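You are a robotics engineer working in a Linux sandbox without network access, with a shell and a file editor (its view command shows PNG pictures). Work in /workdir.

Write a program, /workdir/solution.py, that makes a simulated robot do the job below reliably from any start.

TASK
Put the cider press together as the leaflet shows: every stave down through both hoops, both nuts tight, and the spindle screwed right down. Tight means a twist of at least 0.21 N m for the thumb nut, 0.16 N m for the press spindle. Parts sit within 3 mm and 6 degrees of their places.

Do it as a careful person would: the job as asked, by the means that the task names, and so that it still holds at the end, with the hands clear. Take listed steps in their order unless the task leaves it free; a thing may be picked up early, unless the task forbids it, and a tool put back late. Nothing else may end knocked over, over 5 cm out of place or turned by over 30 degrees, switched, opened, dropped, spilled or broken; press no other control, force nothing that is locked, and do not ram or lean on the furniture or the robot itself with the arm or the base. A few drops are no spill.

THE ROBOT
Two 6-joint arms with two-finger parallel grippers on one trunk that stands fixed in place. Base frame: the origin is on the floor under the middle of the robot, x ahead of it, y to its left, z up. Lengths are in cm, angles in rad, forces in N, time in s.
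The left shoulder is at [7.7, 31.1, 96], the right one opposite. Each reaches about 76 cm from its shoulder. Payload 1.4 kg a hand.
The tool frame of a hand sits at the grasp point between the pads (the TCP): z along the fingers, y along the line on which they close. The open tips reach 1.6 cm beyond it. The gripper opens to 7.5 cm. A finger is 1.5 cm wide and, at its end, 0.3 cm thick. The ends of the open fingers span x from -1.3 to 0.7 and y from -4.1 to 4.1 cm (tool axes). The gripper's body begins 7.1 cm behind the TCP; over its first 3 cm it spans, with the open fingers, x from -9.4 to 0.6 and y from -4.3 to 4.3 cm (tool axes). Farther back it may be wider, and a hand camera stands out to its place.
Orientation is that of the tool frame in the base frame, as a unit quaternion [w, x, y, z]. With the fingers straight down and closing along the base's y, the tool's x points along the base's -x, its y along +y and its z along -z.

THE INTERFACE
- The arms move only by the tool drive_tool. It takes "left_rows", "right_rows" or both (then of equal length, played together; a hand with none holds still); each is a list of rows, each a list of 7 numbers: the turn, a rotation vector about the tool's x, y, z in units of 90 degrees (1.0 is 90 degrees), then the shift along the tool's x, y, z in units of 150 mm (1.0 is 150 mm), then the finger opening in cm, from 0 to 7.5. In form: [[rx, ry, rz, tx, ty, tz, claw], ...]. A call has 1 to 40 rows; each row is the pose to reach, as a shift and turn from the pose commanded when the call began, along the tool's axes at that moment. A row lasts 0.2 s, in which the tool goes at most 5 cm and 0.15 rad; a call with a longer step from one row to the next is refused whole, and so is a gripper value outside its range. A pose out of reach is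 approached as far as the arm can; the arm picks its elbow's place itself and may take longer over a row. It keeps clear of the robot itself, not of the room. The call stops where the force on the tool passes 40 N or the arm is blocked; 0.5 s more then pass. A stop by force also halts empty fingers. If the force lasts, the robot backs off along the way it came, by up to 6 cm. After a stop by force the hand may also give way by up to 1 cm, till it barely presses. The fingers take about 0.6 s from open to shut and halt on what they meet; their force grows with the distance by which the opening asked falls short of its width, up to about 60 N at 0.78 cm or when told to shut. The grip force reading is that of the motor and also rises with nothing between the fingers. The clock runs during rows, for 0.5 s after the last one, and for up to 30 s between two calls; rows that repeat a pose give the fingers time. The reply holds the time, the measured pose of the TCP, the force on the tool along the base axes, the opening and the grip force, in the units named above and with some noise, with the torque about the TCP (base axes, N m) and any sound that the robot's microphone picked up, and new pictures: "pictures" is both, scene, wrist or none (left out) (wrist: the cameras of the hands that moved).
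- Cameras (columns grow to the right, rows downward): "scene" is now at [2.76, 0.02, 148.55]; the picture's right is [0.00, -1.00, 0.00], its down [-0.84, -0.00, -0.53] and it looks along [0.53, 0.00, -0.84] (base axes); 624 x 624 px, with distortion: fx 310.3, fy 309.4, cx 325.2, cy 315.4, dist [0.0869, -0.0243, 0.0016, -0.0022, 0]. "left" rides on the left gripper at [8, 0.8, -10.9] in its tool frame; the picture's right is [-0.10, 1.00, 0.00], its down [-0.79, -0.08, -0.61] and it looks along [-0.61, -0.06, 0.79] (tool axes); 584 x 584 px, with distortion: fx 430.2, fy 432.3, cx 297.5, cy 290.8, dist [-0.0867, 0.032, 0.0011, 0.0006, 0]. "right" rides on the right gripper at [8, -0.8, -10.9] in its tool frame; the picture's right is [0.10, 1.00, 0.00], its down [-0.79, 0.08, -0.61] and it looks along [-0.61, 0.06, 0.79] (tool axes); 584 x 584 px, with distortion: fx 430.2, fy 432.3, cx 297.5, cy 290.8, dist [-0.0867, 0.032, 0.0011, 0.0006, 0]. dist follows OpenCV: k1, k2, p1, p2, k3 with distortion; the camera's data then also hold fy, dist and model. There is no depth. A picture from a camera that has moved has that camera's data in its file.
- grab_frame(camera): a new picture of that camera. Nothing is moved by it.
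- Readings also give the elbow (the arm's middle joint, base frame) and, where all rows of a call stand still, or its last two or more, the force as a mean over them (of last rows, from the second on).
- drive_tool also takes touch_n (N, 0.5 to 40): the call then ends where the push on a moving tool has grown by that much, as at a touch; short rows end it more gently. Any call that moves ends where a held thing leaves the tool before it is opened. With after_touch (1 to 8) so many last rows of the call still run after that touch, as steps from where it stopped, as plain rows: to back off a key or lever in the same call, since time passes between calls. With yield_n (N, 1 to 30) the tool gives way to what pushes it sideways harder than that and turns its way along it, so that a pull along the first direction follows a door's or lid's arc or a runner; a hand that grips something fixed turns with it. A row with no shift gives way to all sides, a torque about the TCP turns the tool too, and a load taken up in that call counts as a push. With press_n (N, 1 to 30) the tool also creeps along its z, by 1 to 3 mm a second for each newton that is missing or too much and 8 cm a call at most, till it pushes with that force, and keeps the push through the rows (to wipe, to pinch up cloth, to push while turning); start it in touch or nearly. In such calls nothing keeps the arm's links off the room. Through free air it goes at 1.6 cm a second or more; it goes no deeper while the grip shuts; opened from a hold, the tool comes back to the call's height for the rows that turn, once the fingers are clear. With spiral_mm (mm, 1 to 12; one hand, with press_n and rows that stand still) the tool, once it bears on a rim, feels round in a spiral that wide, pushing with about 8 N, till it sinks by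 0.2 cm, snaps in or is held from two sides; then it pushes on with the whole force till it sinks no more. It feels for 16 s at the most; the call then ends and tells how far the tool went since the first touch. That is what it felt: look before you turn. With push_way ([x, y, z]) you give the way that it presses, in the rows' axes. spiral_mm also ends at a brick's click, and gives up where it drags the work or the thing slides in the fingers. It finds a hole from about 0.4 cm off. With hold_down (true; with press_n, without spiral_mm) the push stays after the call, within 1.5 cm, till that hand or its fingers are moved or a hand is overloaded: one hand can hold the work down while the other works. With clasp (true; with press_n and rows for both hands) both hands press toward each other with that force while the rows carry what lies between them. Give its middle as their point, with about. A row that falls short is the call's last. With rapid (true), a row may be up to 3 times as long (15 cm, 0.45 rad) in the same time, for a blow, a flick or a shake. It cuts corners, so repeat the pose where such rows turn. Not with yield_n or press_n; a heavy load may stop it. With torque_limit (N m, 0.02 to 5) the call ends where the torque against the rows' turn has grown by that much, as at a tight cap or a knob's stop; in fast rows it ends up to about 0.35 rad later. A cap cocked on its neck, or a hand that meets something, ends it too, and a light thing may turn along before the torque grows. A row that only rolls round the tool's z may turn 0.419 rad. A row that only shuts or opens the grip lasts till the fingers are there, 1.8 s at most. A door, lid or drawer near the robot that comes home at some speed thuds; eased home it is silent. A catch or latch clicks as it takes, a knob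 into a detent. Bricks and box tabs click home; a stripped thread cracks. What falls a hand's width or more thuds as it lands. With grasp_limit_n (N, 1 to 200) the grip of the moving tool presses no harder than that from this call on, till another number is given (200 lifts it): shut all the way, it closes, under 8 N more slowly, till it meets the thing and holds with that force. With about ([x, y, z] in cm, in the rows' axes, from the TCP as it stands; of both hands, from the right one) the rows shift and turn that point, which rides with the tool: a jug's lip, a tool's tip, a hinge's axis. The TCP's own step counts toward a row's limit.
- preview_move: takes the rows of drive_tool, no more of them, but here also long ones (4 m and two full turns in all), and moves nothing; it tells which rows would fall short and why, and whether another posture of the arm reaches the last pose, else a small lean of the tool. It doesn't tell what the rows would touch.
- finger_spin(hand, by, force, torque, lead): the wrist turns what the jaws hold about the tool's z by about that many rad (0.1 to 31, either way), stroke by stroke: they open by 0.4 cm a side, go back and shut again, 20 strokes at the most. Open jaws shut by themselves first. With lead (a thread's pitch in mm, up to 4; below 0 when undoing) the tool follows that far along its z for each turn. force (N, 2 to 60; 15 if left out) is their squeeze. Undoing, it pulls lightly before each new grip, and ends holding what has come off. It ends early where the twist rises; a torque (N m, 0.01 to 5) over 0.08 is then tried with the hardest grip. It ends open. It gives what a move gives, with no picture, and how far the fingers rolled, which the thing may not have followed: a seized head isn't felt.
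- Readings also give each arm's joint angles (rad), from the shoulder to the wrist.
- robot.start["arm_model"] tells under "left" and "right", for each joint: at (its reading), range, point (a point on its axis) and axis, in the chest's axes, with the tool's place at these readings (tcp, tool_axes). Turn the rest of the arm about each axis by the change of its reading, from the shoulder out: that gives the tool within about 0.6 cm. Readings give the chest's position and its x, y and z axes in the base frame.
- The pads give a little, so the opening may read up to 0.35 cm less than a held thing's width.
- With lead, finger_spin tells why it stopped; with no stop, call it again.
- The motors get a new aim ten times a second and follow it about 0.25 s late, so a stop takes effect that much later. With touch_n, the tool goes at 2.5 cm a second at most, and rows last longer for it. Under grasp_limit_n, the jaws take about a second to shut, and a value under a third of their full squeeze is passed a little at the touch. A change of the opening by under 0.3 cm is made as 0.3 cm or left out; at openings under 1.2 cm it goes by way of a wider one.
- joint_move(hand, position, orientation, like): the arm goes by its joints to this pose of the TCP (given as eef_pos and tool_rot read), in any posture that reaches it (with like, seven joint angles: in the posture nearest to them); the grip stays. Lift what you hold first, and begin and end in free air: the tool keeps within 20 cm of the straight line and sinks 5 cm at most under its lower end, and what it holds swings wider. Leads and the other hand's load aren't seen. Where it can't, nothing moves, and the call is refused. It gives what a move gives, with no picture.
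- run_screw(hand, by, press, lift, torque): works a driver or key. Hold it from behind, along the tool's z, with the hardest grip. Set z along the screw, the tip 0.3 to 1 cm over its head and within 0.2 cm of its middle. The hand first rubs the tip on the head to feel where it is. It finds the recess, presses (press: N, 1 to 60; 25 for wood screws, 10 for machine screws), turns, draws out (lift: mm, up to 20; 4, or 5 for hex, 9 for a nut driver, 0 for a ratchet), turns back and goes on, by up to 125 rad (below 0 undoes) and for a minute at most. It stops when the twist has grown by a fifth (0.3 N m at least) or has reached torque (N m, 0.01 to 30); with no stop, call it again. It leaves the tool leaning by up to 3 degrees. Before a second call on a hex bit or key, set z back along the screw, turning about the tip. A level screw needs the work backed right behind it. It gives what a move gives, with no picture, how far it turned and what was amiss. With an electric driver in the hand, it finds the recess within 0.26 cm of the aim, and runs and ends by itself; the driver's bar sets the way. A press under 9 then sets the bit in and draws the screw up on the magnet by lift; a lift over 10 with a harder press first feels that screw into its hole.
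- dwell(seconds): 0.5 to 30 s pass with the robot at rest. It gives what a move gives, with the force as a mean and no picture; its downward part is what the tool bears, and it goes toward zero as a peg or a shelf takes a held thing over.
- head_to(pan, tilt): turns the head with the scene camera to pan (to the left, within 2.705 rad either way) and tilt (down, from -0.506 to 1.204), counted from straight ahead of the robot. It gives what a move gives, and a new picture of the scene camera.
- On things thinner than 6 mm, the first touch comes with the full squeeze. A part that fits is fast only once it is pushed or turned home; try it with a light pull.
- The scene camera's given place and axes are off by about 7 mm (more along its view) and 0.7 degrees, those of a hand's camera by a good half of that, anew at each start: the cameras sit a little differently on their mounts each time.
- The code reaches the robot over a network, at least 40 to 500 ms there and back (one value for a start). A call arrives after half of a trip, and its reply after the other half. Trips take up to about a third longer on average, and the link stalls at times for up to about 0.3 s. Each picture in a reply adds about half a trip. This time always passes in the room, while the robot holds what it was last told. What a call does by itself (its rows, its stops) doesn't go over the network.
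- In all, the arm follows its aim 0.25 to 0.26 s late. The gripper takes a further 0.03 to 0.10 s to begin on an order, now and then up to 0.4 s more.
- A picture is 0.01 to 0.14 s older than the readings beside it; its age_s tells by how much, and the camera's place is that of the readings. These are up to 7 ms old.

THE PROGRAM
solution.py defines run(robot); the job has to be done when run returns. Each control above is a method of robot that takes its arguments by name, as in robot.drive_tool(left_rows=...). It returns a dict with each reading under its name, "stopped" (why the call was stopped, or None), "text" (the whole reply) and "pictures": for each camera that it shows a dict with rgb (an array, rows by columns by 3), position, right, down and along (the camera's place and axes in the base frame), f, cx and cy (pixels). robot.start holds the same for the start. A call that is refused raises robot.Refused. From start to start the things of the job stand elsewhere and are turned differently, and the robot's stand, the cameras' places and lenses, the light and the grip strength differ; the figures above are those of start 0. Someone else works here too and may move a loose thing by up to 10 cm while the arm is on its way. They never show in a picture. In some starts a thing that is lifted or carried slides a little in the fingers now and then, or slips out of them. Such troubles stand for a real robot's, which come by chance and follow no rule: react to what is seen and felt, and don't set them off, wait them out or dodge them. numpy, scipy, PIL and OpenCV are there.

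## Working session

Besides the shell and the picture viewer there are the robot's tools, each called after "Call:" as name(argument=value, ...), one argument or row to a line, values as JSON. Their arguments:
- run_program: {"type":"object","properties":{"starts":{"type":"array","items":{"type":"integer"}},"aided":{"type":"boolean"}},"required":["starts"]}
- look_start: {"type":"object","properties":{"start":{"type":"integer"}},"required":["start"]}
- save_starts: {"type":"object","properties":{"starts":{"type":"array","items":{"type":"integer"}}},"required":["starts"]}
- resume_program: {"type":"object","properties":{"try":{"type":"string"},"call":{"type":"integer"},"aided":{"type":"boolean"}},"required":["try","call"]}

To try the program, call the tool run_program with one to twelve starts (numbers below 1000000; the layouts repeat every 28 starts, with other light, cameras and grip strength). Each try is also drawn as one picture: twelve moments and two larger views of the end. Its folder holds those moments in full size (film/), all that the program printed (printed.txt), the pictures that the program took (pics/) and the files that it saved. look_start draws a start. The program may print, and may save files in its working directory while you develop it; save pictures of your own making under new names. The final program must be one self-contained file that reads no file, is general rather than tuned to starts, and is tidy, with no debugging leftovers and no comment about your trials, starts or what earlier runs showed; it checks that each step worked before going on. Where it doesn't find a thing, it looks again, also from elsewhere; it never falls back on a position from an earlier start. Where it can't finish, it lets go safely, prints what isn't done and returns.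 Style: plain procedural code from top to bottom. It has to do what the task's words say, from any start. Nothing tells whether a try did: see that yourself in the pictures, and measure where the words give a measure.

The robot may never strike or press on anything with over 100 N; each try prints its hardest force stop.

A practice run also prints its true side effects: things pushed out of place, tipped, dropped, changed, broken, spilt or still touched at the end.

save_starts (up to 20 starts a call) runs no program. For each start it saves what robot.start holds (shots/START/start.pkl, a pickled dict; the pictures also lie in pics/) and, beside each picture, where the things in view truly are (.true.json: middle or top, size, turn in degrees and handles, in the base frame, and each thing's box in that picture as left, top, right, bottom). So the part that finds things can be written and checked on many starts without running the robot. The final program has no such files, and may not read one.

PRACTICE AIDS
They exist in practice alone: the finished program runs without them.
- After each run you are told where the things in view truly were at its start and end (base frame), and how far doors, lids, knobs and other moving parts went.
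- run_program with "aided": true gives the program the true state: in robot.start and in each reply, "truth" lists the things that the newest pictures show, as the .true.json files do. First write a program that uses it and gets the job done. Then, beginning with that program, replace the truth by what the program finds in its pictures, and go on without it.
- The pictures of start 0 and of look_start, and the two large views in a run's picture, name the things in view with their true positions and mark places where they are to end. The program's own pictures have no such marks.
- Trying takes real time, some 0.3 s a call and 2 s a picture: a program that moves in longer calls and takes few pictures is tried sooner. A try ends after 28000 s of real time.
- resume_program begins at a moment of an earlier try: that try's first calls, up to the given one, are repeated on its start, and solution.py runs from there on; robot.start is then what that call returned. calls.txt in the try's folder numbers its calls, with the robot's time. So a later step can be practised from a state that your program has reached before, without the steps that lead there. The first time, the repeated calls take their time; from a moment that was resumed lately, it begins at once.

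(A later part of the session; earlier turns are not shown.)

```bash
cd /workdir; cat p/03_edges.py p/04_belief.py
```

```text
# ---------------------------------------------------------------- fitting solids to the edges in pictures

def camera(name, picture):
    rgb = picture['rgb'].astype(np.float32)
    planes = np.dstack([rgb.mean(2), rgb[..., 0] - rgb[..., 1], rgb[..., 2] - rgb[..., 1]])
    u, _, v = np.linalg.svd(np.array([picture['right'], picture['down'], picture['along']]).T)
    return dict(name=name, rgb=rgb, planes=cv2.GaussianBlur(planes, (0, 0), .7), size=np.array(rgb.shape[1::-1]),
                f=np.array([picture['f'], picture.get('fy', picture['f'])]), c=np.array([picture['cx'], picture['cy']]),
                dist=picture.get('dist', np.zeros(5)), given=pose(u @ v, picture['position']))


def to_pixel(cam, xy):
    k1, k2, p1, p2, k3 = cam['dist']
    x, y = xy[..., 0], xy[..., 1]
    r = np.minimum(x * x + y * y, 3)
    g = 1 + r * (k1 + r * (k2 + r * k3))
    bent = [x * g + 2 * p1 * x * y + p2 * (r + 2 * x * x), y * g + p1 * (r + 2 * y * y) + 2 * p2 * x * y]
    return np.stack(bent, -1) * cam['f'] + cam['c']


def flat(T, points):
    """Points as seen by an ideal camera of focal length 1 at T."""
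    P = (points - T[:3, 3]) @ T[:3, :3]
    return P[..., :2] / np.maximum(P[..., 2:], 1e-3)


def stage(T, bodies):
    """All solids of the bodies [(model, pose)] in the frame of a camera at T."""
    points, planes, owner = [], [], []
    for k, (m, B) in enumerate(bodies):
        D = inv(T) @ B
        n = m['planes'][:, :3] @ D[:3, :3].T
        points.append(carried(D, m['points']))
        planes.append(np.c_[n, m['planes'][:, 3] - n @ D[:3, 3]])
        owner += [k] * len(m['paint'])
    npoints, nplanes, paint = (np.concatenate([m[key] for m, _ in bodies]) for key in ('npoints', 'nplanes', 'paint'))
    P, at = np.vstack(points), np.cumsum(npoints) - npoints
    xy = P[:, :2] / np.maximum(P[:, 2:], 1e-2)
    low, high = np.minimum.reduceat(xy, at), np.maximum.reduceat(xy, at)
    low[np.maximum.reduceat(P[:, 2], at) < .5] = 1e9
    return dict(points=points, planes=np.vstack(planes), nplanes=nplanes, first=np.cumsum(nplanes) - nplanes,
                low=low, high=high, paint=paint, owner=np.array(owner))


def cast(st, xy):
    """Depth, solid (-1: none) and face normal that the rays through xy meet first."""
    depth, which, normal = np.full(len(xy), 1e4), np.full(len(xy), -1), np.zeros((len(xy), 3))
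    x, y = xy[:, :1], xy[:, 1:]
    ray, solid = np.nonzero((x > st['low'][:, 0]) & (x < st['high'][:, 0]) & (y > st['low'][:, 1]) & (y < st['high'][:, 1]))
    if len(ray):
        n = st['nplanes'][solid]
        at = np.cumsum(n) - n
        index = np.arange(n.sum()) + np.repeat(st['first'][solid] - at, n)
        way, plane = xy[np.repeat(ray, n)], st['planes'][index]
        slope = plane[:, 0] * way[:, 0] + plane[:, 1] * way[:, 1] + plane[:, 2]
        t = -plane[:, 3] / np.where(slope == 0, 1e-12, slope)
        entries = np.where(slope < 0, t, -1e9)
        enter, leave = np.maximum.reduceat(entries, at), np.minimum.reduceat(np.where(slope < 0, 1e9, t), at)
        face = np.maximum.reduceat(np.where(entries == np.repeat(enter, n), index, 0), at)
        hit = np.flatnonzero((enter < leave) & (enter > .5))
        hit = hit[np.argsort(-enter[hit])]
        depth[ray[hit]], which[ray[hit]], normal[ray[hit]] = enter[hit], solid[hit], st['planes'][face[hit], :3]
    return depth, which, normal


def outline(cam, T, bodies, count, gap):
    """Points, gap pixels apart, on the visible edges of the first count bodies."""
    st, f, found = stage(T, bodies), cam['f'][0], []
    for k, (m, B) in enumerate(bodies[:count]):
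        A, E = st['points'][k][m['ends'].T]
        front = np.einsum('ekj,ej->ek', m['normals'], (inv(B) @ T)[:3, 3] - m['points'][m['ends'][:, 0]]) > 0
        sharp = np.einsum('ej,ej->e', m['normals'][:, 0], m['normals'][:, 1]) < .85
        e = np.flatnonzero(((front[:, 0] != front[:, 1]) | (front[:, 0] & sharp)) & (A[:, 2] > 2) & (E[:, 2] > 2))
        n = np.minimum(norm(A[e, :2] / A[e, 2:] - E[e, :2] / E[e, 2:]) * f / gap + (e * .618) % 1, 150).astype(int)
        along = (np.arange(n.sum()) - np.repeat(np.cumsum(n) - n, n) + .5) / np.repeat(n, n)
        e = np.repeat(e, n)
        found.append((A[e] + along[:, None] * (E[e] - A[e]), E[e] - A[e], np.full(len(e), k)))
    P, way, body = (np.concatenate(a) for a in zip(*found))
    uv = to_pixel(cam, P[:, :2] / P[:, 2:])
    P, way, body, uv = (a[((uv > 4) & (uv < cam['size'] - 5)).all(1)] for a in (P, way, body, uv))
    xy = P[:, :2] / P[:, 2:]
    tangent = unit(way[:, :2] - xy * way[:, 2:])
    n = tangent[:, ::-1] * [-1, 1]
    depth, which, normal = (np.array(np.split(a, 2)) for a in cast(st, np.vstack([xy - n * .9 / f, xy + n * .9 / f])))
    paint = np.where(which >= 0, st['paint'][which], GREEN)
    tol = .12 + P[:, 2] * 4 / f
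    own = (which >= 0) & (st['owner'][which] == body) & (depth < P[:, 2] + 4 * tol)
    shows = ((normal[0] * normal[1]).sum(1) < .88) | (np.abs(depth[0] - depth[1]) > 2.5 * tol) | (paint[0] != paint[1])
    keep = (depth.min(0) > P[:, 2] - tol) & own.any(0) & shows
    gain = norm(to_pixel(cam, xy + n / f) - uv) * f / P[:, 2]
    out = dict(point=carried(T, P), uv=uv, n=unit(to_pixel(cam, xy + tangent / f) - uv)[:, ::-1] * [-1, 1], body=body,
               paint=paint.T, slope=np.c_[n, -(n * xy).sum(1)] * gain[:, None] @ T[:3, :3].T)
    return {key: value[keep] for key, value in out.items()}


def edge_peaks(cam, edge, reach):
    """Across each outline point, pixel by pixel: how much like the expected edge a peak there is, and its exact offset."""
    t = np.arange(-reach - 2, reach + 3.)
    across = edge['uv'][:, None] + t[:, None] * edge['n'][:, None]
    aside = edge['n'][:, None, ::-1] * [1, -1]
    taps = [cv2.remap(cam['planes'], (across + k * aside).astype(np.float32), None, cv2.INTER_LINEAR,
                      borderMode=cv2.BORDER_REPLICATE) for k in (-1.5, 0, 1.5)]
    line, weight = sum(taps) / 3, np.array([1, 1.3, .8], np.float32)
    step = (line[:, 2:] - line[:, :-2]) / 2 * weight
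    size, lengthwise = norm(step), norm((taps[2] - taps[0])[:, 1:-1] / 3 * weight)
    a, b = PAINT[edge['paint'].T]
    most, least = np.maximum(a[:, 3], b[:, 3]), np.minimum(a[:, 3], b[:, 3])
    trust = np.c_[np.minimum(most, 2 * least + .2 * (most == 1)), np.ones((len(a), 2))]
    want, step = (b - a)[:, :3] * trust * weight, step * trust[:, None]
    agree = np.einsum('itk,ik->it', step, unit(want)) / np.sqrt(norm(step) ** 2 + 1)
    sure = np.clip(norm(want) / 80, 0, 1)[:, None]
    strength = size / (cv2.blur(line[..., 0], (9, 1))[:, 1:-1] + 60) * 210
    score = strength / (strength + 7) * np.clip(1 - sure * (.9 - agree), 0, 1)
    score = score * size ** 2 / (size ** 2 + 4 * lengthwise ** 2 + 1e-6)
    left, mid, right = size[:, :-2], size[:, 1:-1], size[:, 2:]
    peak = (mid > left) & (mid >= right) & (strength[:, 1:-1] > 1.8)
    offset = t[2:-2] + np.where(peak, .5 * (left - right) / np.minimum(left - 2 * mid + right, -1e-6), 0)
    return np.where(peak, score[:, 1:-1], 0), offset


def pull_table(score, offset, sigma):
    """For each whole-pixel offset: where the best peak within about sigma is, and its worth."""
    k, n = int(np.ceil(2.5 * sigma)), score.shape[1]
    t = np.arange(n) - (n - 1) / 2
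    best, worth, target = np.zeros(score.shape), np.zeros(score.shape), np.tile(t, (len(score), 1))
    score, offset = (np.pad(a, ((0, 0), (k, k))) for a in (score, offset))
    for j in range(2 * k + 1):
        s, o = score[:, j:j + n], offset[:, j:j + n]
        value = s * np.exp(-.5 * ((o - t) / sigma) ** 2)
        better = value > best
        best, worth, target = np.where(better, value, best), np.where(better, s, worth), np.where(better, o, target)
    return target, worth


def pulls(table, shift, sigma):
    """How far and how strongly the picture pulls at outline points that have been shifted."""
    target, worth = table
    n = target.shape[1]
    i = np.clip(np.rint(shift + (n - 1) / 2).astype(int), 0, n - 1) + np.arange(len(target)) * n
    rest = target.ravel()[i] - shift
    return rest, worth.ravel()[i] * np.exp(-.5 * (rest / sigma) ** 2)


def lever(edge, about):
    return np.c_[edge['slope'], np.cross(edge['point'] - about, edge['slope'])]


def match(cams, bodies, rest, L, least=0.):
    """Moves cameras and bodies till the bodies' edges fit the pictures.

    Their twists (cameras first) are L @ u, for u of unit variance; rest(cam, T) gives all else that may hide them.
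    Returns u, what the pictures tell about u, and for each body its number of outline points and their mean worth.
    Bodies whose worth stays below least have no say in the result.
    """
    u, spread, count = np.zeros(L.shape[1]), 1., len(bodies)
    for sweep in range(4):
        d = (L @ u).reshape(-1, 6)
        placed = [(m, twisted(T, d[len(cams) + k])) for k, (m, T) in enumerate(bodies)]
        origins, edges, rows = np.array([T[:3, 3] for _, T in placed]), [], []
        for i, cam in enumerate(cams):
            T = twisted(cam['T'], d[i])
            edge = outline(cam, T, placed + rest(cam, T), count, cam['f'][0] / (60 if sweep == 0 else 90))
            J = np.zeros((len(edge['uv']), len(d), 6))
            J[:, i] = -lever(edge, T[:3, 3])
            J[np.arange(len(J)), len(cams) + edge['body']] = lever(edge, origins[edge['body']])
            edges.append(edge)
            rows.append(J.reshape(-1, d.size) @ L)
        J, body = np.vstack(rows), np.concatenate([edge['body'] for edge in edges])
        if len(J) < 6:
            return u, np.zeros((len(u), len(u))), np.zeros(count), np.zeros(count)
        wide = spread * max(np.percentile(norm(J[body == k]), 80) for k in np.unique(body))
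        search = sweep < 2 and wide > 1
        reach = int(np.clip(2.5 * wide + 4, 5, 70)) if search else 5
        peaks = [edge_peaks(cam, edge, reach) for cam, edge in zip(cams, edges) if len(edge['uv'])]
        score, offset = (np.vstack(a) for a in zip(*peaks))
        tries = int(np.clip(12 * wide, 30, 200)) if search else 0
        U = np.vstack([0 * u, RANDOM.normal(size=(tries, len(u))) * spread * RANDOM.uniform(.3, 1.2, (tries, 1))])
        for sigma in [s for s in (8, 4) if search and s < 1.2 * wide] + [2] * (sweep < 3) + [1]:
            table, noise = pull_table(score, offset, sigma), (2. * sigma) ** 2
            if len(U) > 1:
                gain = np.linalg.inv(.4 * J.T @ J / noise + np.eye(len(u)))
                for _ in range(6):
                    r, w = pulls(table, U @ J.T, sigma)
                    U = U + ((w * r) @ J / noise - u - U) @ gain
                worth = pulls(table, U @ J.T, sigma)[1].sum(1) / 4 - norm(u + U) ** 2 / 2
                U = U[np.argsort(-worth)[:max(len(U) // 2, 8) if sigma > 1 else 1]]
            for _ in range(5 * (len(U) == 1)):
                r, w = pulls(table, J @ U[0], sigma)
                U = U + np.linalg.solve((J.T * w) @ J / noise + np.eye(len(u)), J.T @ (w * r) / noise - u - U[0])
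        u, spread = u + U[0], min(1., max(.2, 3 / max(wide, 1e-6)))
    r, w = pulls(table, J @ U[0], 1)
    trace_match(cams, edges, w, J @ U[0])
    points = np.bincount(body, minlength=count)
    worth = np.bincount(body, w, count) / np.maximum(points, 1)
    weighted = J.T * w * (worth >= least)[body] / 4
    return u + np.linalg.solve(weighted @ J + np.eye(len(u)), weighted @ r - u), weighted @ J, points, worth


# ---------------------------------------------------------------- what is believed about arms, cameras and things

# An arm's errors: of its base, its joints' zeros, their give under weight, the load, the tool, and a rest that wanders.
BASE, ZEROS, GIVE, LOAD, TOOL, WANDER = np.split(np.arange(29), [6, 12, 16, 17, 23])
AT = {'left': np.arange(29), 'right': 29 + np.arange(29), 'scene': 58 + np.arange(6)}
STATE = np.zeros(64)
COV = np.zeros((64 + 6 * 24,) * 2)
THINGS = []
PIVOT = pose(p=[45, 0, 80])
WANDERS = np.repeat([.06, .002], 3)
MOUNT = {hand: pose(turn(EY, -.6595) @ turn(UP, np.pi / 2), [8, .8 * SIDE[hand], -11]) for hand in HANDS}
for _hand in HANDS:
    MOUNT[_hand][:3, :3] = turn(UP, .0977 * SIDE[_hand]) @ MOUNT[_hand][:3, :3]


def spread(shift, angle, lift=None, lean=None):
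    """Covariance of a twist; lift and lean, where given, hold for the height and for turns about level axes."""
    lift, lean = shift if lift is None else lift, angle if lean is None else lean
    return np.diag([shift, shift, lift, lean, lean, angle]) ** 2


def begin(robot):
    NOW.update(robot=robot, command={}, opening={}, calm={}, reading={}, walls=[], ghosts=[], table=None, green=False, tint={})
    THINGS.clear()
    COV[:], STATE[:] = 0, 0
    bases = np.r_[AT['left'][BASE], AT['right'][BASE]]
    COV[np.ix_(bases, bases)] = np.kron(np.ones((2, 2)), spread(.6, .009))
    COV[np.ix_(AT['scene'], AT['scene'])] = spread(.7, .012)
    for hand in HANDS:
        STATE[AT[hand][GIVE]] = .001, .0095, .0145, .0145
        COV[AT[hand], AT[hand]] += np.r_[[.25] * 3, [.004] * 3, [.015] * 3, .045, .045, .06, .002, .004, .007, .01, 0,
                                         [.08] * 3, [.004] * 3, WANDERS] ** 2
    take_readings(robot.start)
    for hand in HANDS:
        NOW['command'][hand], NOW['opening'][hand], NOW['calm'][hand] = NOW['reading'][hand], 7.5, 0


def take_readings(reply):
    NOW['reply'] = reply
    for hand in HANDS:
        T = pose(Rotation.from_quat(np.roll(reply[hand + '_tool_rot'], -1)).as_matrix(), reply[hand + '_eef_pos'])
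        way = twist_to(NOW['reading'].get(hand, T), T)
        fade(hand, np.exp(-norm(way[:3]) / 12 - norm(way[3:]) / .8))
        NOW['reading'][hand] = T


def fade(hand, share):
    """Keeps only a share of what is known about an arm's wandering error."""
    at = AT[hand][WANDER]
    STATE[at] *= share
    COV[at] *= share
    COV[:, at] *= share
    COV[at, at] += (1 - share ** 2) * WANDERS ** 2


def width(hand):
    return NOW['reply'][hand + '_gripper_width']


def droop(hand, q, x):
    return x[ZEROS] + np.insert(x[GIVE] * weight_torques(hand, q, x[LOAD][0]), [0, 4], 0, -1)


def tool(hand, x=None):
    """Where the tool truly is."""
    x = STATE[AT[hand]] if x is None else x
    q = inverse(hand, NOW['reading'][hand])
    T = twisted(PIVOT, x[BASE]) @ inv(PIVOT) @ forward(hand, q + droop(hand, q, x)) @ twisted(np.eye(4), x[TOOL])
    return twisted(T, x[WANDER])


def angles_for(hand, T):
    """The joint readings at which the tool truly is at T."""
    x = STATE[AT[hand]]
    bare = inverse(hand, PIVOT @ inv(twisted(PIVOT, x[BASE])) @ twisted(T, -x[WANDER]) @ inv(twisted(np.eye(4), x[TOOL])))
    return bare - droop(hand, bare - droop(hand, bare, x), x)


def ease(hand, T):
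    return slack(angles_for(hand, T))


def tool_slopes(hand, point):
    """How the twist, about point, of what rides on a tool depends on the state."""
    x, H = STATE[AT[hand]], np.zeros((6, len(COV)))
    T = tool(hand)
    H[:, AT[hand]] = twist_at(T[:3, 3], point) @ np.transpose([twist_to(T, tool(hand, x + e)) for e in 1e-4 * np.eye(len(x))]) / 1e-4
    return H


def new_thing(kind, T=np.eye(4), on=None):
    THINGS.append(dict(kind=kind, at=len(STATE) + 6 * len(THINGS) + np.arange(6), T=T, on=on, hand=None, seat=None,
                       lost=True, was=None, checked=False, tries=0))
    return THINGS[-1]


def settle_thing(thing, T, cov, on=None, hand=None):
    """Believes a thing to be at T, forgetting all else about it. One that is on another shares that one's errors;
    for one in a hand, T is in the tool's frame."""
    at = thing['at']
    COV[at], COV[:, at] = 0, 0
    if on:
        M = twist_at(on['T'][:3, 3], T[:3, 3])
        COV[at] = M @ COV[on['at']]
        COV[:, at] = COV[:, on['at']] @ M.T
    thing.update(T=T, on=on, hand=hand, lost=False)
    M = twist_at(pivot(thing), T[:3, 3])
    COV[np.ix_(at, at)] += M @ cov @ M.T


def pivot(thing):
    """The point about which a thing is likely to turn: the grip if it is held, else its middle."""
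    return UP if thing['hand'] else carried(thing['T'], [MODEL[thing['kind']]['middle']])[0]


def of_kind(kind):
    return [thing for thing in THINGS if thing['kind'] == kind]


def with_riders(thing):
    return [thing] + [rider for other in THINGS if other['on'] is thing for rider in with_riders(other)]


def base_of(thing):
    return base_of(thing['on']) if thing['on'] else thing


def press():
    return with_riders(of_kind('pan')[0])


def held(hand):
    return next((thing for thing in THINGS if thing['hand'] == hand), None)


def where(thing):
    return tool(thing['hand']) @ thing['T'] if thing['hand'] else thing['T']


def doubt(thing, cov):
    """Allows for a thing having moved, together with all that is on it."""
    M = np.zeros((len(COV), 6))
    for other in with_riders(thing):
        M[other['at']] = twist_at(pivot(thing), other['T'][:3, 3])
    COV[:] += M @ cov @ M.T


def thing_slopes(thing):
    hand = thing['hand']
    H = tool_slopes(hand, where(thing)[:3, 3]) if hand else np.zeros((6, len(COV)))
    H[:, thing['at']] = both(tool(hand)[:3, :3]) if hand else np.eye(6)
    if thing['kind'] in ROUND:
        axis = where(thing)[:3, 2]
        H[3:] -= np.outer(axis, axis) @ H[3:]
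    return H


def camera_pose(cam):
    if cam['name'] == 'scene':
        return cam['given'] @ twisted(np.eye(4), STATE[AT['scene']])
    return tool(cam['name']) @ MOUNT[cam['name']]


def camera_slopes(cam):
    if cam['name'] != 'scene':
        return tool_slopes(cam['name'], cam['T'][:3, 3])
    H = np.zeros((6, len(COV)))
    H[:, AT['scene']] = both(cam['T'][:3, :3])
    return H


def snap(name):
    cam = camera(name, NOW['robot'].grab_frame(camera=name)['pictures'][name])
    cam['T'] = camera_pose(cam)
    return cam


def hand_bodies(hand, T):
    jaws = {s: T @ pose(p=s * EY * width(hand) / 2) for s in (-1, 1)}
    return [(part[s], jaws[s]) for part in (FINGER, KNUCKLE) for s in (-1, 1)] + [(PALM[hand], T)]


def arm_bodies(hand):
    T = tool(hand)
    points, wrist, _ = chain(hand, inverse(hand, T))
    ways = unit(np.diff(points[:3], axis=0))
    links = [pose(np.c_[np.cross(wrist[:, 1], way), wrist[:, 1], way], start) for start, way in zip(points, ways)]
    return hand_bodies(hand, T) + [(MODEL['wrist'], pose(wrist, points[3]))] + [(MODEL['link'], link) for link in links]


def bodies_of(things):
    return [(MODEL[thing['kind']], where(thing)) for thing in things]


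def others_than(group):
    return [thing for thing in THINGS if not thing['lost'] and not any(thing is member for member in group)]


def lose(thing):
    for other in with_riders(thing):
        other['lost'] = True
    thing.update(was=(thing['T'], thing['on']), on=None, seat=None)


def lost_things():
    return [thing for thing in THINGS if thing['lost'] and not thing['on']]


def set_load(hand, mass):
    at = AT[hand][LOAD]
    COV[at], COV[:, at] = 0, 0
    STATE[at], COV[at, at] = mass, (mass / 2) ** 2


def check_loads():
    """Breaks off the work if a part has slipped out of a hand; that part is then lost somewhere below it."""
    for hand in HANDS:
        thing = held(hand)
        if thing and NOW['opening'][hand] == 0 and width(hand) < thing['across'] - .6:
            low = carried(where(thing), SKIN[thing['kind']])[:, 2].min()
            settle_thing(thing, raised(where(thing), TABLE - low), spread(1., .1))
            lose(thing)
            set_load(hand, 0.)
            trace('SLIPPED', thing['kind'], thing['T'][:3, 3], low - TABLE, width(hand))
            raise InterruptedError('the ' + thing['kind'] + ' has slipped out')


def fits(things, least):
    """Tells whether some things, taken together, fitted the pictures in which they were last looked for."""
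    points = [thing['points'] for thing in things]
    return sum(points) >= 10 and np.average([thing['worth'] for thing in things], weights=points) >= least


def see(cams, teams, company=()):
    """Fits teams [(things, least worth)], and some company, to fresh pictures, and believes the result if each team fits.

    Each thing's 'points' and 'worth' then tell how much of its outline showed and how well that fitted.
    """
    group = list({id(thing): thing for things, _ in [*teams, (company, 0)] for thing in things}.values())
    for cam in cams:
        cam['T'] = camera_pose(cam)
    H = np.vstack([camera_slopes(cam) for cam in cams] + [thing_slopes(thing) for thing in group])
    blur = np.tile([.015, .015, .015, .0008, .0008, .0008], len(cams) + len(group))
    values, vectors = np.linalg.eigh(H @ COV @ H.T + np.diag(blur ** 2))
    still, arms = bodies_of(others_than(group)), {hand: arm_bodies(hand) for hand in HANDS}

    def rest(cam, T):
        if cam['name'] == 'scene':
            return still + arms['left'] + arms['right']
        return still + arms[OTHER[cam['name']]] + hand_bodies(cam['name'], T @ inv(MOUNT[cam['name']]))[:5]

    crisp = np.array([CRISP.get(thing['kind'], 1) for thing in group])
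    u, told, points, worth = match(cams, bodies_of(group), rest, vectors * np.sqrt(values), .26 * crisp)
    worth /= crisp
    for thing, n, w in zip(group, points, worth):
        thing.update(points=n, worth=w)
    trace_see(cams, group, points, worth, u)
    if not all(fits(*team) for team in teams):
        return False
    K = COV @ H.T @ (vectors / np.sqrt(values))
    change = K @ u
    COV[:] -= K @ (np.eye(len(u)) - np.linalg.inv(np.eye(len(u)) + told)) @ K.T
    COV[:] = (COV + COV.T) / 2
    STATE[:] += change[:len(STATE)]
    for thing in THINGS:
        thing['T'] = twisted(thing['T'], change[thing['at']])
    trace_belief(group)
    return True


def fit_mount(cams, start):
    """Finds how a hand's camera sits on its mount, from the open fingers in its pictures."""
    hand = cams[0]['name']
    bodies = hand_bodies(hand, np.eye(4))
    L = np.vstack([np.sqrt(spread(.35, .004))] * len(cams) + [np.zeros((12, 6))])
    u = match([dict(cam, T=start) for cam in cams], bodies[:2], lambda cam, T: bodies[2:], L)[0]
    MOUNT[hand] = twisted(start, L[:6] @ u)
```

```bash
cd /workdir; cat p/05_moves.py p/06_find.py
```

```text
# ---------------------------------------------------------------- keeping clear

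def standing(skip=()):
    """All that stands about, as [(prisms, pose)].

    A lost thing may be anywhere near its last place, and ghosts are what a plan has to leave room for.
    """
    things = [(BULK[thing['kind']], thing['T']) for thing in others_than(skip) if not thing['hand']]
    for thing in THINGS:
        if thing['lost'] and thing['was'] and not thing['on']:
            corners = carried(thing['T'], MODEL[thing['kind']]['points']) - pivot(thing)
            things.append((np.array([[0, 0, -30, corners[:, 2].max(), 0, 0, norm(corners[:, :2]).max() + 5, 99]]), pose(p=pivot(thing))))
    return things + NOW['walls'] + NOW['ghosts'] + [(BULK['trunk'], np.eye(4))]


def obstacles(skip=()):
    return prism_set(standing(skip))


def prism_set(placed):
    prisms = np.vstack([p for p, _ in placed])
    frames = np.array([T @ pose(p=[x, y, (bottom + top) / 2]) for p, T in placed for x, y, bottom, top in p[:, :4]])
    half = np.c_[prisms[:, 4:6] + prisms[:, 6:7], (prisms[:, 3] - prisms[:, 2]) / 2]
    return dict(prisms=prisms, frames=frames, half=half, extent=(np.abs(frames[:, :3, :3]) @ half[..., None])[..., 0])


def gaps(points, radii, room, far=3.):
    """The gap between balls and the nearest prism of room, counted up to far."""
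    P, r = points.reshape(-1, 3), np.broadcast_to(radii, points.shape[:-1]).ravel()
    gap = np.full(len(P), far)
    for prism, frame, half, extent in zip(room['prisms'], room['frames'], room['half'], room['extent']):
        near = np.flatnonzero(P[:, 2] - r < frame[2, 3] + extent[2] + far)
        near = near[(np.abs(P[near, :2] - frame[:2, 3]) < extent[:2] + far + r[near, None]).all(1)]
        if len(near):
            local = np.abs((P[near] - frame[:3, 3]) @ frame[:3, :3])
            out = local[:, :2] - prism[4:6]
            side = norm(np.maximum(out, 0)) + np.minimum(out.max(1), 0) - prism[6]
            out = np.c_[np.maximum(side, -side - prism[7]), local[:, 2] - half[2]]
            gap[near] = np.minimum(gap[near], norm(np.maximum(out, 0)) + np.minimum(out.max(1), 0) - r[near])
    return gap.reshape(points.shape[:-1])


def arm_balls(hand, T, opening):
    """Balls that fill hand, wrist and forearm with the tool at the poses T."""
    balls = BALLS[hand]
    points, wrist, _ = chain(hand, inverse(hand, T))
    own = balls[:, :3] + np.multiply.outer(opening, balls[:, 4:] * EY / 2)
    joint = carried(pose(wrist, points[..., 3, :]), [[-6.3, 0, 0], [-3.5, 0, -6], [0, 0, -7.4]])
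    forearm = points[..., 2:3, :] + (points[..., 1:2, :] - points[..., 2:3, :]) * np.linspace(.2, 1, 5)[:, None]
    return np.concatenate([carried(T, own), joint, forearm], -2), np.r_[balls[:, 3], 4, 3.3, 4, [4.2] * 5]


def clearance(hand, T, opening, room, cargo=None, partner=None):
    """The least gap that the arm, and points that it carries, keep with the tool at the poses T."""
    points, radii = arm_balls(hand, T, opening)
    if cargo is not None:
        points, radii = np.concatenate([points, carried(T, cargo)], -2), np.r_[radii, np.zeros(len(cargo))]
    gap = np.minimum(gaps(points, radii, room), points[..., 2] - radii - TABLE).min(-1)
    if partner is not None:
        theirs, sizes = partner
        coarse = (radii > .9) | (np.arange(len(radii)) % 4 == 0)
        points, radii = points[..., coarse, :], radii[coarse]
        apart = norm(points)[..., None] ** 2 + norm(theirs) ** 2 - 2 * points @ theirs.T
        gap = np.minimum(gap, (np.sqrt(np.maximum(apart, 0)) - radii[:, None] - sizes).min((-1, -2)) - 2)
    return gap


def cargo_of(hand):
    thing = held(hand)
    return carried(thing['T'], SKIN[thing['kind']]) if thing else None


def as_partner(hand, poses=None):
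    """Balls that fill an arm where it is, or at each of some poses."""
    poses = tool(hand)[None] if poses is None else poses
    points, radii = arm_balls(hand, poses, width(hand))
    coarse = (radii > .9) | (np.arange(len(radii)) % 4 == 0)
    points, radii = points[:, coarse].reshape(-1, 3), np.tile(radii[coarse], len(poses))
    if held(hand):
        cargo = carried(poses, cargo_of(hand)).reshape(-1, 3)
        points, radii = np.vstack([points, cargo]), np.r_[radii, np.zeros(len(cargo))]
    return points, radii


def route(hand, goal, opening):
    """Tool poses between which the arm gets to goal by its joints without touching anything, or None."""
    start, room, cargo, partner = tool(hand), obstacles(), cargo_of(hand), as_partner(OTHER[hand])
    ends = np.array([start, goal])
    near_ends = np.minimum(clearance(hand, ends, opening, room, cargo, partner), 1.5) - .15
    vias = [raised(backed(T, back), up) for T in ends for back, up in ((0, 3), (0, 7), (0, 12), (0, 17), (5, 0), (5, 5), (10, 4), (7, 11))]
    middle = inverse(hand, ends)[:, 0]
    for count in (12, 60):
        towards = RANDOM.uniform(middle.min() - .3, middle.max() + .3, count)
        places = SHOULDER[hand] + turn(UP, towards)[:, :, 0] * RANDOM.uniform(26, 56, (count, 1)) + UP * RANDOM.uniform(2, 20, (count, 1))
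        extra = pose(leaning(towards + RANDOM.normal(0, .5, count), RANDOM.uniform(.5, 1.3, count)), places)
        nodes = np.concatenate([np.array(vias), extra])
        nodes = nodes[ease(hand, nodes) > .03]
        nodes = np.concatenate([ends, nodes[clearance(hand, nodes, opening, room, cargo, partner) > 1.5]])
        q = inverse(hand, nodes)
        cost = norm((q[:, None] - q) * [45, 35, 30, 22, 22, 22]) + 4
        free = set()
        while True:
            before = dijkstra(cost, indices=0, return_predecessors=True)[1]
            if before[1] < 0:
                break
            path = [1]
            while path[0]:
                path.insert(0, before[path[0]])
            for a, b in zip(path, path[1:]):
                if (a, b) not in free:
                    T = forward(hand, np.linspace(q[a], q[b], int(cost[a, b] / 1.5)))
                    away = norm(T[:, None, :3, 3] - ends[:, :3, 3])
                    if (clearance(hand, T, opening, room, cargo, partner) < np.minimum((near_ends + .2 * away).min(1), 1.5)).any():
                        cost[a, b] = cost[b, a] = 0
                        break
                    free.add((a, b))
            else:
                return nodes[path]
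    return None


# ---------------------------------------------------------------- moving

def paced(at, step, angle=.13):
    """Poses at(0..1), a row apart, that start and end gently."""
    for n in range(1, 400):
        speed = np.minimum(np.minimum(np.arange(n), np.arange(n)[::-1]) + 1, 3)
        T = at(np.r_[0, np.cumsum(speed) / speed.sum()])
        turns = norm(rotvec(T[1:, :3, :3] @ np.swapaxes(T[:-1, :3, :3], 1, 2)))
        if norm(np.diff(T[:, :3, 3], axis=0)).max() <= step and turns.max() <= angle:
            return list(T[1:])


def straight(A, B, step=1.5):
    return paced(lambda s: twisted(A, np.outer(s, twist_to(A, B))), step)


def rows_for(hand, commands, opening):
    D = inv(NOW['command'][hand]) @ commands
    return np.c_[rotvec(D[:, :3, :3]) / (np.pi / 2), D[:, :3, 3] / 15, np.full(len(D), opening)].tolist()


def play(commands, free=True, **options):
    """Plays commanded poses {hand: poses}. Returns why the robot stopped on the way, if it did."""
    for k in range(0, max(len(T) for T in commands.values()), 40):
        rows = {hand + '_rows': rows_for(hand, T[k:k + 40], NOW['opening'][hand]) for hand, T in commands.items()}
        reply = NOW['robot'].drive_tool(**rows, **options)
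        take_readings(reply)
        stopped = reply['stopped'] or next((key for key in reply if 'out of reach' in key), None)
        for hand, T in commands.items():
            last = T[k:k + 40][-1]
            NOW['calm'][hand] = 0 if stopped else NOW['calm'][hand] + free
            trust = 1 if stopped else free * max(1 / (NOW['calm'][hand] + 1), .12)
            NOW['command'][hand] = twisted(last, trust * twist_to(last, NOW['reading'][hand]))
        trace_play(commands, reply, stopped, options)
        check_loads()
        if stopped:
            return stopped
    return None


def commands_for(hand, poses, angle=.147):
    """The commands that truly bring the tool to poses; they leave the present command in small steps."""
    T = np.concatenate([NOW['command'][hand][None], forward(hand, angles_for(hand, np.array(poses)))])
    return np.array([row for A, B in zip(T, T[1:]) for row in paced(lambda s: twisted(A, np.outer(s, twist_to(A, B))), 4.8, angle)])


def aimed(hand):
    """Where the tool would truly be if it were just where it was told to go."""
    return tool(hand) @ inv(NOW['reading'][hand]) @ NOW['command'][hand]


def glide(hand, goal, step=1.5, **options):
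    """Moves the tool in a straight line."""
    return play({hand: commands_for(hand, straight(aimed(hand), goal, step) + [goal])}, **options)


def set_jaws(hand, opening, **options):
    NOW['opening'][hand] = opening
    return play({hand: np.array([NOW['command'][hand]] * 2)}, free=False, **options)


def withdraw(hand):
    """Takes the fingers away from what is between or beside them."""
    start, room = aimed(hand), obstacles()
    ways = np.array([backed(start, 4.5), raised(backed(start, 2.5), 2.5), raised(start, 4.5), backed(start, 3.)])
    steps = np.array([twisted(start, np.outer([.2, .4, .7, 1], twist_to(start, T))) for T in ways])
    gap = clearance(hand, steps, width(hand), room, partner=as_partner(OTHER[hand]))
    worth = np.minimum(gap.min(1), .25) * 4 + .2 * np.minimum(gap[:, -1], 1.5) + 200 * np.minimum(ease(hand, steps).min(1) - .02, 0)
    glide(hand, ways[worth.argmax()], 1.)


def park_poses(hand):
    towards, out, high = grid(SIDE[hand] * np.array([.95, .6, .2, -.3]), [30, 25], [6, 12])
    return pose(leaning(towards, .45), SHOULDER[hand] + turn(UP, towards)[:, :, 0] * out[:, None] + UP * high[:, None])


def make_way(hand, partner):
    """Parks an arm if it is near balls that the other one is going to fill."""
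    room, opening = obstacles(), width(hand)
    if clearance(hand, tool(hand), opening, room, partner=partner) >= min(clearance(hand, tool(hand), opening, room), 1.5):
        return
    poses = park_poses(hand)
    poses = poses[(ease(hand, poses) > .05) & (clearance(hand, poses, opening, room, partner=partner) > 1.5)]
    if not any(travel(hand, T, ask=False) for T in poses):
        raise RuntimeError('the arms are in each other\'s way')


def travel(hand, goal, opening=None, then=(), ask=True):
    """Takes the tool to goal round all obstacles, with room for the poses that it will then take. Tells whether it got there."""
    opening = NOW['opening'][hand] if opening is None else opening
    widest = width(hand) if held(hand) else max(opening, width(hand))
    if ease(hand, goal) < 0:
        return False
    if not held(hand) and clearance(hand, tool(hand), widest, obstacles()) < .3:
        withdraw(hand)
    if ask:
        make_way(OTHER[hand], as_partner(hand, np.array([goal, *then])))
    path = route(hand, goal, widest)
    if path is None and ask and travel(OTHER[hand], park_poses(OTHER[hand])[0], ask=False):
        path = route(hand, goal, widest)
    if path is None:
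        return False
    q = inverse(hand, path)
    poses = [T for a, b in zip(q, q[1:]) for T in paced(lambda s: forward(hand, a + np.outer(s, b - a)), 3.5 if held(hand) else 4.4)]
    NOW['opening'][hand] = opening
    return not play({hand: commands_for(hand, poses + [goal])})


def park():
    """Takes both hands up and aside."""
    for hand in HANDS:
        poses = park_poses(hand)
        if norm(twist_to(poses[0], tool(hand))) > 1:
            any(travel(hand, T, None if held(hand) else 7.5, ask=False) for T in poses)


# ---------------------------------------------------------------- finding things by their colours

# For each paint, the ranges of log green, log red / green and log blue / green, taken against the table.
SHADES = np.array([[[-.36, .2], [-.1, .06], [-.06, .05]], [[-2, .3], [.55, 2], [-.3, .4]], [[-1, .35], [.17, .55], [-.4, -.02]],
                   [[-4, -.42], [-.1, .2], [-.08, .35]], [[-.9, .45], [.02, .22], [.07, .3]], [[-.8, .4], [-.05, .36], [-1.3, -.08]],
                   [[-1.3, -.2], [.2, .48], [-.25, .02]], [[-4, -.6], [-.1, 2], [-2, .4]], [[.02, 1], [.03, .3], [.05, .35]]])
ZOOM = 260.
CELLS = np.array([[x, y, TABLE] for y in np.arange(-130, 130.) for x in np.arange(-40, 140.)]).reshape(260, 180, 3)
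# The ways in which things can rest: turns from upright.
RESTS = dict(stave=[0 * EX, 1.57 * EX, 1.57 * EY], sleeve=[0 * EX, 1.57 * EX], nut=[0 * EX, 1.57 * EX, np.pi * EX],
             plunger=[0 * EX, 1.864 * EX], spindle=[1.57 * EX, 1.28 * EX, np.pi * EX], beam=[0 * EX, 1.57 * EX, 2.8 * EX], hoop=[0 * EX, np.pi * EX])


def add_colours(cam):
    """Adds undistorted pictures of how much each pixel looks like each paint, and of where it shows nothing or the robot."""
    cam['T'] = camera_pose(cam)
    cam['mid'] = int(ZOOM * cam['size'][0] / cam['f'][0] / 1.9)
    axis = np.arange(-cam['mid'], cam['mid'] + 1) / ZOOM
    uv = to_pixel(cam, np.stack(np.meshgrid(axis, axis), -1)).astype(np.float32)
    r, g, b = cv2.split(np.log(cv2.remap(cv2.GaussianBlur(cam['rgb'], (0, 0), cam['f'][0] / 450), uv, None, cv2.INTER_LINEAR) + 5))
    shade = np.dstack([g, r - g, b - g])
    table = (g > 4.4) & (shade[..., 1:] < -.05).all(2)
    if table.sum() > 1500 or cam['name'] not in NOW['tint']:
        NOW['tint'][cam['name']] = np.median(shade[table], 0) if table.any() else np.array([5.2, -.12, -.17])
    shade -= NOW['tint'][cam['name']]
    table = (table & (np.abs(shade) < [.5, .08, .08]).all(2)).astype(np.float32)[..., None]
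    shade -= cv2.blur(shade * table, (45, 45)) / (cv2.blur(table, (45, 45))[..., None] + .02)
    cam['looks'] = np.array([np.clip(.5 + np.minimum(shade - low, high - shade) / [.2, .05, .05], 0, 1).prod(2)
                             for low, high in SHADES.transpose(0, 2, 1)], np.float32)
    cam['looks'][BRASS] = np.maximum(cam['looks'][BRASS], .6 * cam['looks'][WHITE])
    if cam['name'] == 'scene':
        robot = arm_bodies('left') + arm_bodies('right') + [(MODEL['trunk'], np.eye(4))]
    else:
        robot = hand_bodies(cam['name'], tool(cam['name'])) + arm_bodies(OTHER[cam['name']])
    cam['blind'] = np.pad(g[1:-1, 1:-1] < 1.7, 1, constant_values=True) | drawn(cam, robot, 6).any(0)


def pixels(cam, points):
    """Row and column of points in the undistorted picture."""
    xy = np.clip(np.rint(flat(cam['T'], points) * ZOOM + cam['mid']), 0, 2 * cam['mid']).astype(int)
    return xy[..., 1], xy[..., 0]


def drawn(cam, bodies, grow=0):
    """For each paint, the pixels of the undistorted picture that solids of that paint cover."""
    masks = np.zeros(cam['looks'].shape, np.uint8)
    for m, T in bodies:
        for corners, paint in zip(m['corners'], m['paint']):
            xy = np.clip(flat(cam['T'], carried(T, corners)), -20, 20)
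            if (np.abs(xy) < 20).all(1).sum() > 2:
                xy -= unit(xy - xy.mean(0)) * .6 / ZOOM
                cv2.fillConvexPoly(masks[paint], cv2.convexHull(((xy * ZOOM + cam['mid']) * 8).astype(np.int32)), 1, cv2.LINE_8, 3)
    return np.array([cv2.dilate(mask, np.ones((2 * grow + 1,) * 2)) for mask in masks]) if grow else masks


def map_table(cam):
    """Adds what a picture shows of the table to its outline, and walls off what lies beside and behind it."""
    add_colours(cam)
    # Looking at a layer below the top as well keeps the table's green rim from counting as top.
    at = pixels(cam, np.array([CELLS, CELLS - 3.5 * UP]))
    NOW['green'] = np.where(cam['blind'][at].any(0), NOW['green'], cam['looks'][GREEN][at].min(0) > .6)
    _, labels, stats, _ = cv2.connectedComponentsWithStats(cv2.erode(NOW['green'].astype(np.uint8), np.ones((3, 3))))
    top = (labels > 0) & (stats[labels, 4] > 300)
    if top.any():
        centre, size, angle = cv2.minAreaRect(CELLS[top][:, :2].astype(np.float32))
        towards = np.radians(angle + 90 * (size[0] > size[1]))
        towards += np.pi * (np.cos(towards - heading(np.array(centre))) < 0)
        deep, wide = np.sort(size) / 2
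        NOW['table'] = pose(turn(UP, towards), [*centre, TABLE]), np.array([deep, wide])
        walls = [(deep + 15, 0, 10, 150), (0, wide + 15, 150, 10), (0, -wide - 15, 150, 10)]
        NOW['walls'] = [(np.array([[x, y, -TABLE, 100, a, b, 0, 99] for x, y, a, b in walls]), NOW['table'][0])]


def inland(points):
    """How far points are inside the table's edges."""
    T, half = NOW['table']
    return (half - np.abs((points - T[:3, 3]) @ T[:3, :2])).min(-1)


def evidence(cam):
    """For each paint and pixel: up to 1 if it looks like that paint and no known thing accounts for it, and -1 if it is table."""
    T, half = NOW['table']
    top = carried(T, np.transpose(grid(*(np.linspace(-h, h, 30) for h in half - 1), [0])))
    region = np.zeros(cam['blind'].shape, np.uint8)
    cv2.fillConvexPoly(region, cv2.convexHull(np.transpose(pixels(cam, top)[::-1]).astype(np.int32)), 1)
    known = drawn(cam, bodies_of(others_than([])), 2)
    known[BROWN] = known[WOOD] = known[BROWN] | known[WOOD]
    looks, green = cam['looks'], cam['looks'][GREEN]
    explained = np.maximum((looks * known).max(0), .4 * known.any(0))
    signs = np.maximum(np.maximum(looks, .3 * (1 - green)) - explained, 0) - green * (1 - explained)
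    signs[:WHITE, region == 0] = 0
    signs[np.arange(len(signs)) != BLACK] *= 1 - known[WHITE]
    return signs * ~cam['blind']


def likeness(cam, bodies):
    """How well bodies account for the evidence, without leaving more of their colours around them."""
    masks, signs = drawn(cam, bodies), cam['signs']
    masks[[GREEN, HOLE]] = 0
    inside = masks.any(0)
    around = (cv2.dilate(inside.astype(np.uint8), np.ones((9, 9))) > cv2.dilate(inside.astype(np.uint8), np.ones((3, 3))))
    if not around.any():
        return 0.
    main = masks.sum((1, 2)).argmax()
    return np.where(masks[:, inside], signs[:, inside], -1).max(0).mean() - np.maximum(signs[main][around], 0).mean()


def floor_under(points):
    """The height of what a loose part would rest on at some points."""
    height = np.full(len(points), TABLE)
    for thing in others_than([]):
        if thing['kind'] in ('pan', 'rack'):
            _, _, _, top, a, b = BULK[thing['kind']][0, :6]
            height[(np.abs(carried(inv(thing['T']), points)[:, :2]) < [a, b]).all(1)] = TABLE + top
    return height


def resting(kind, way, middles, yaws):
    """Poses of a thing that rests in one way on some points."""
    corners = MODEL[kind]['points'] @ rot(way).T
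    base = (corners.min(0) + corners.max(0)) / 2 * [1, 1, 0] + corners[:, 2].min() * UP
    return pose(turn(UP, yaws), middles) @ pose(rot(way), -base)


def known_room():
    return prism_set([(BULK[thing['kind']], thing['T']) for thing in others_than([]) if not thing['hand']] + NOW['walls'])


def landing_spots(kind, propped):
    """The points on which a thing may rest freely, or those on which it may stand while it leans on another."""
    T, half = NOW['table']
    spots = carried(T, np.transpose(grid(*(np.arange(-h, h, .7 + .3 * propped) for h in half), [0])))
    spots = spots[norm(spots[:, None, :2] - [SHOULDER[hand][:2] for hand in HANDS]).min(1) < 90 + 20 * (kind == 'leaflet')]
    if propped:
        spots = np.concatenate([spots + high * UP for high in (0, FLOOR, 6, FLOOR + HOOP_TOP)])
        return spots[np.abs(gaps(spots + UP, 0., known_room(), 9.) + .5) < np.ptp(SKIN[kind], axis=0).max() / 2 + 1]
    spots[:, 2] = floor_under(spots) if kind in MASS else TABLE
    return spots


def guesses(cams, kind, bodies, ways, spots):
    """The likeliest poses of a thing, which with all that is on it is made up of bodies."""
    solids = [(carried(T, corners), paint, area) for m, T in bodies for corners, paint, area in zip(m['corners'], m['paint'], m['areas'])]
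    share = np.array([area * (paint not in (GREEN, HOLE)) for _, paint, area in solids])
    drawn_from = [solids[i] for i in np.searchsorted(np.cumsum(share) / share.sum(), np.arange(.005, 1, .01))]
    inner = np.array([RANDOM.dirichlet([1, 1, 1]) @ RANDOM.permutation(corners)[:3] for corners, _, _ in drawn_from])
    paints = np.array([paint for _, paint, _ in drawn_from])
    found = []
    for way in ways:
        points = carried(resting(kind, way, spots, 0.), inner[::2])
        backing = np.mean([np.maximum(cam['signs'][paints[::2], *pixels(cam, points)], 0).mean(1) for cam in cams], 0)
        near = spots[np.argsort(-backing)[:min(np.sum(backing > .08), 4000 // len(ways))]]
        yaws = [0.] if kind in ROUND and abs(rot(way)[2, 2]) > .99 else np.radians(np.arange(0, 360, 10))
        poses = np.array([resting(kind, way, near, yaw) for yaw in yaws])
        score = np.zeros(poses.shape[:2])
        for cam in cams:
            for i, some in enumerate(poses):
                rows, columns = pixels(cam, carried(some, inner))
                area = rows.var(1) * columns.var(1) - ((rows * columns).mean(1) - rows.mean(1) * columns.mean(1)) ** 2
                score[i] += cam['signs'][paints, rows, columns].mean(1) * (np.abs(area) ** .25 * norm(near - cam['T'][:3, 3])) ** .7
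        for _ in range(10 * (len(near) > 0)):
            i, j = np.unravel_index(score.argmax(), score.shape)
            found.append((score[i, j], poses[i, j]))
            score[np.ix_(np.abs(wrapped(np.subtract(yaws, yaws[i]))) < .6, norm(near - near[j]) < 3)] = -1
    found.sort(key=lambda item: -item[0])
    return [T for score, T in found[:12] if score > .5 * found[0][0]]


def framed(cam, kind, T):
    """Tells whether nearly all of a thing lies inside a picture."""
    uv = to_pixel(cam, flat(cam['T'], carried(T, SKIN[kind])))
    return ((uv > 8) & (uv < cam['size'] - 8)).all(1).mean() > (.3 if kind == 'leaflet' else .9)


def spot(thing, cams, any_way):
    """Searches pictures for a lost thing with all that is on it, and tells whether it was found.

    With any_way a part may have fallen over, or lean on something.
    """
    kind, group = thing['kind'], with_riders(thing)
    own = [(MODEL[other['kind']], inv(thing['T']) @ other['T']) for other in group]
    for cam in cams:
        cam['signs'] = evidence(cam)
    trace_views(thing, cams, any_way)
    ways = RESTS.get(kind, [0 * EX])[:None if any_way else 1]
    starts = [(T, None, False) for T in guesses(cams, kind, own, ways, landing_spots(kind, False))]
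    starts += [(raised(block['T'], .55), block, False) for block in of_kind('block') if kind == 'spindle' and not block['lost']]
    starts += [(*thing['was'], False)] if thing['was'] else []
    if any_way and kind in MASS:
        leans = [rotvec(turn(axis, angle) @ rot(way)) for way in ways for axis in (EX, EY) for angle in (-.6, -.25, .25, .6)]
        starts += [(T, None, True) for T in guesses(cams, kind, own, ways + leans, landing_spots(kind, True))]
        starts += [(*thing['was'], True)] if thing['was'] else []
    rest, room, best = bodies_of(others_than([])), known_room(), (.55, None, None, None)
    for start, on, propped in starts:
        bodies = [(m, start @ T) for m, T in own]
        middle, leeway = carried(start, [MODEL[kind]['middle']])[0], spread(.6, .12, *((.6, .12) if propped else (.1, .01)))
        L = np.vstack([np.zeros((6 * len(cams), 6))] + [twist_at(middle, T[:3, 3]) @ np.sqrt(leeway) for _, T in bodies])
        u, _, points, worth = match(cams, bodies, lambda cam, T: rest, L)
        T = twisted(start, L[6 * len(cams):][:6] @ u)
        likes = [likeness(cam, [(m, T @ D) for m, D in own]) for cam in cams if framed(cam, kind, T)]
        like, edges = np.mean(likes or [0]), points @ worth / max(points.sum(), 1)
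        outside = carried(T, SKIN[kind])
        gap = gaps(outside, 0., room).min()
        possible = not any_way or on or gap > -.8 and outside[:, 2].min() > TABLE - .6 and (gap < .8 or not propped)
        trace_spot(kind, T, like, edges, propped, gap, possible)
        if possible and min(like, edges) > .2 and like + edges - .1 * propped > best[0]:
            best = like + edges - .1 * propped, T, on, propped
    _, T, on, propped = best
    if T is not None:
        for other, (_, D) in zip(group, own):
            if other is not thing:
                settle_thing(other, T @ D, spread(.06, .01, .02), other['on'])
            elif propped:
                settle_thing(thing, T, spread(.5, .08), on)
            else:
                settle_thing(thing, T, spread(.06, .01) if on else spread(1.5, .05, .1 * any_way, .03 * any_way), on)
        if norm(twist_to(cams[-1]['T'], camera_pose(cams[-1]))) < .5:
            see(cams[-1:], [], group + others_than(group))
        thing['checked'] = cams[-1]['name'] != 'scene'
    return T is not None


def review(cam):
    """Checks what is believed against a fresh picture, and makes that picture ready to be searched."""
    known = [thing for thing in others_than([]) if not thing['hand']]
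    fitted = known and see([cam], [(known, .25)])
    for thing in known if fitted and cam['name'] != 'scene' else []:
        if not thing['lost'] and framed(cam, thing['kind'], thing['T']) and norm(thing['T'][:3, 3] - cam['T'][:3, 3]) < 60:
            thing['checked'] |= thing['points'] >= 20 and thing['worth'] > .3
            if thing['points'] >= 30 and thing['worth'] < (.08 if thing['on'] else .2) and not thing['seat'] and thing['kind'] != 'leaflet':
                trace('refuted', thing['kind'], thing['worth'], thing['points'])
                lose(thing)
    add_colours(cam)
    return cam
```

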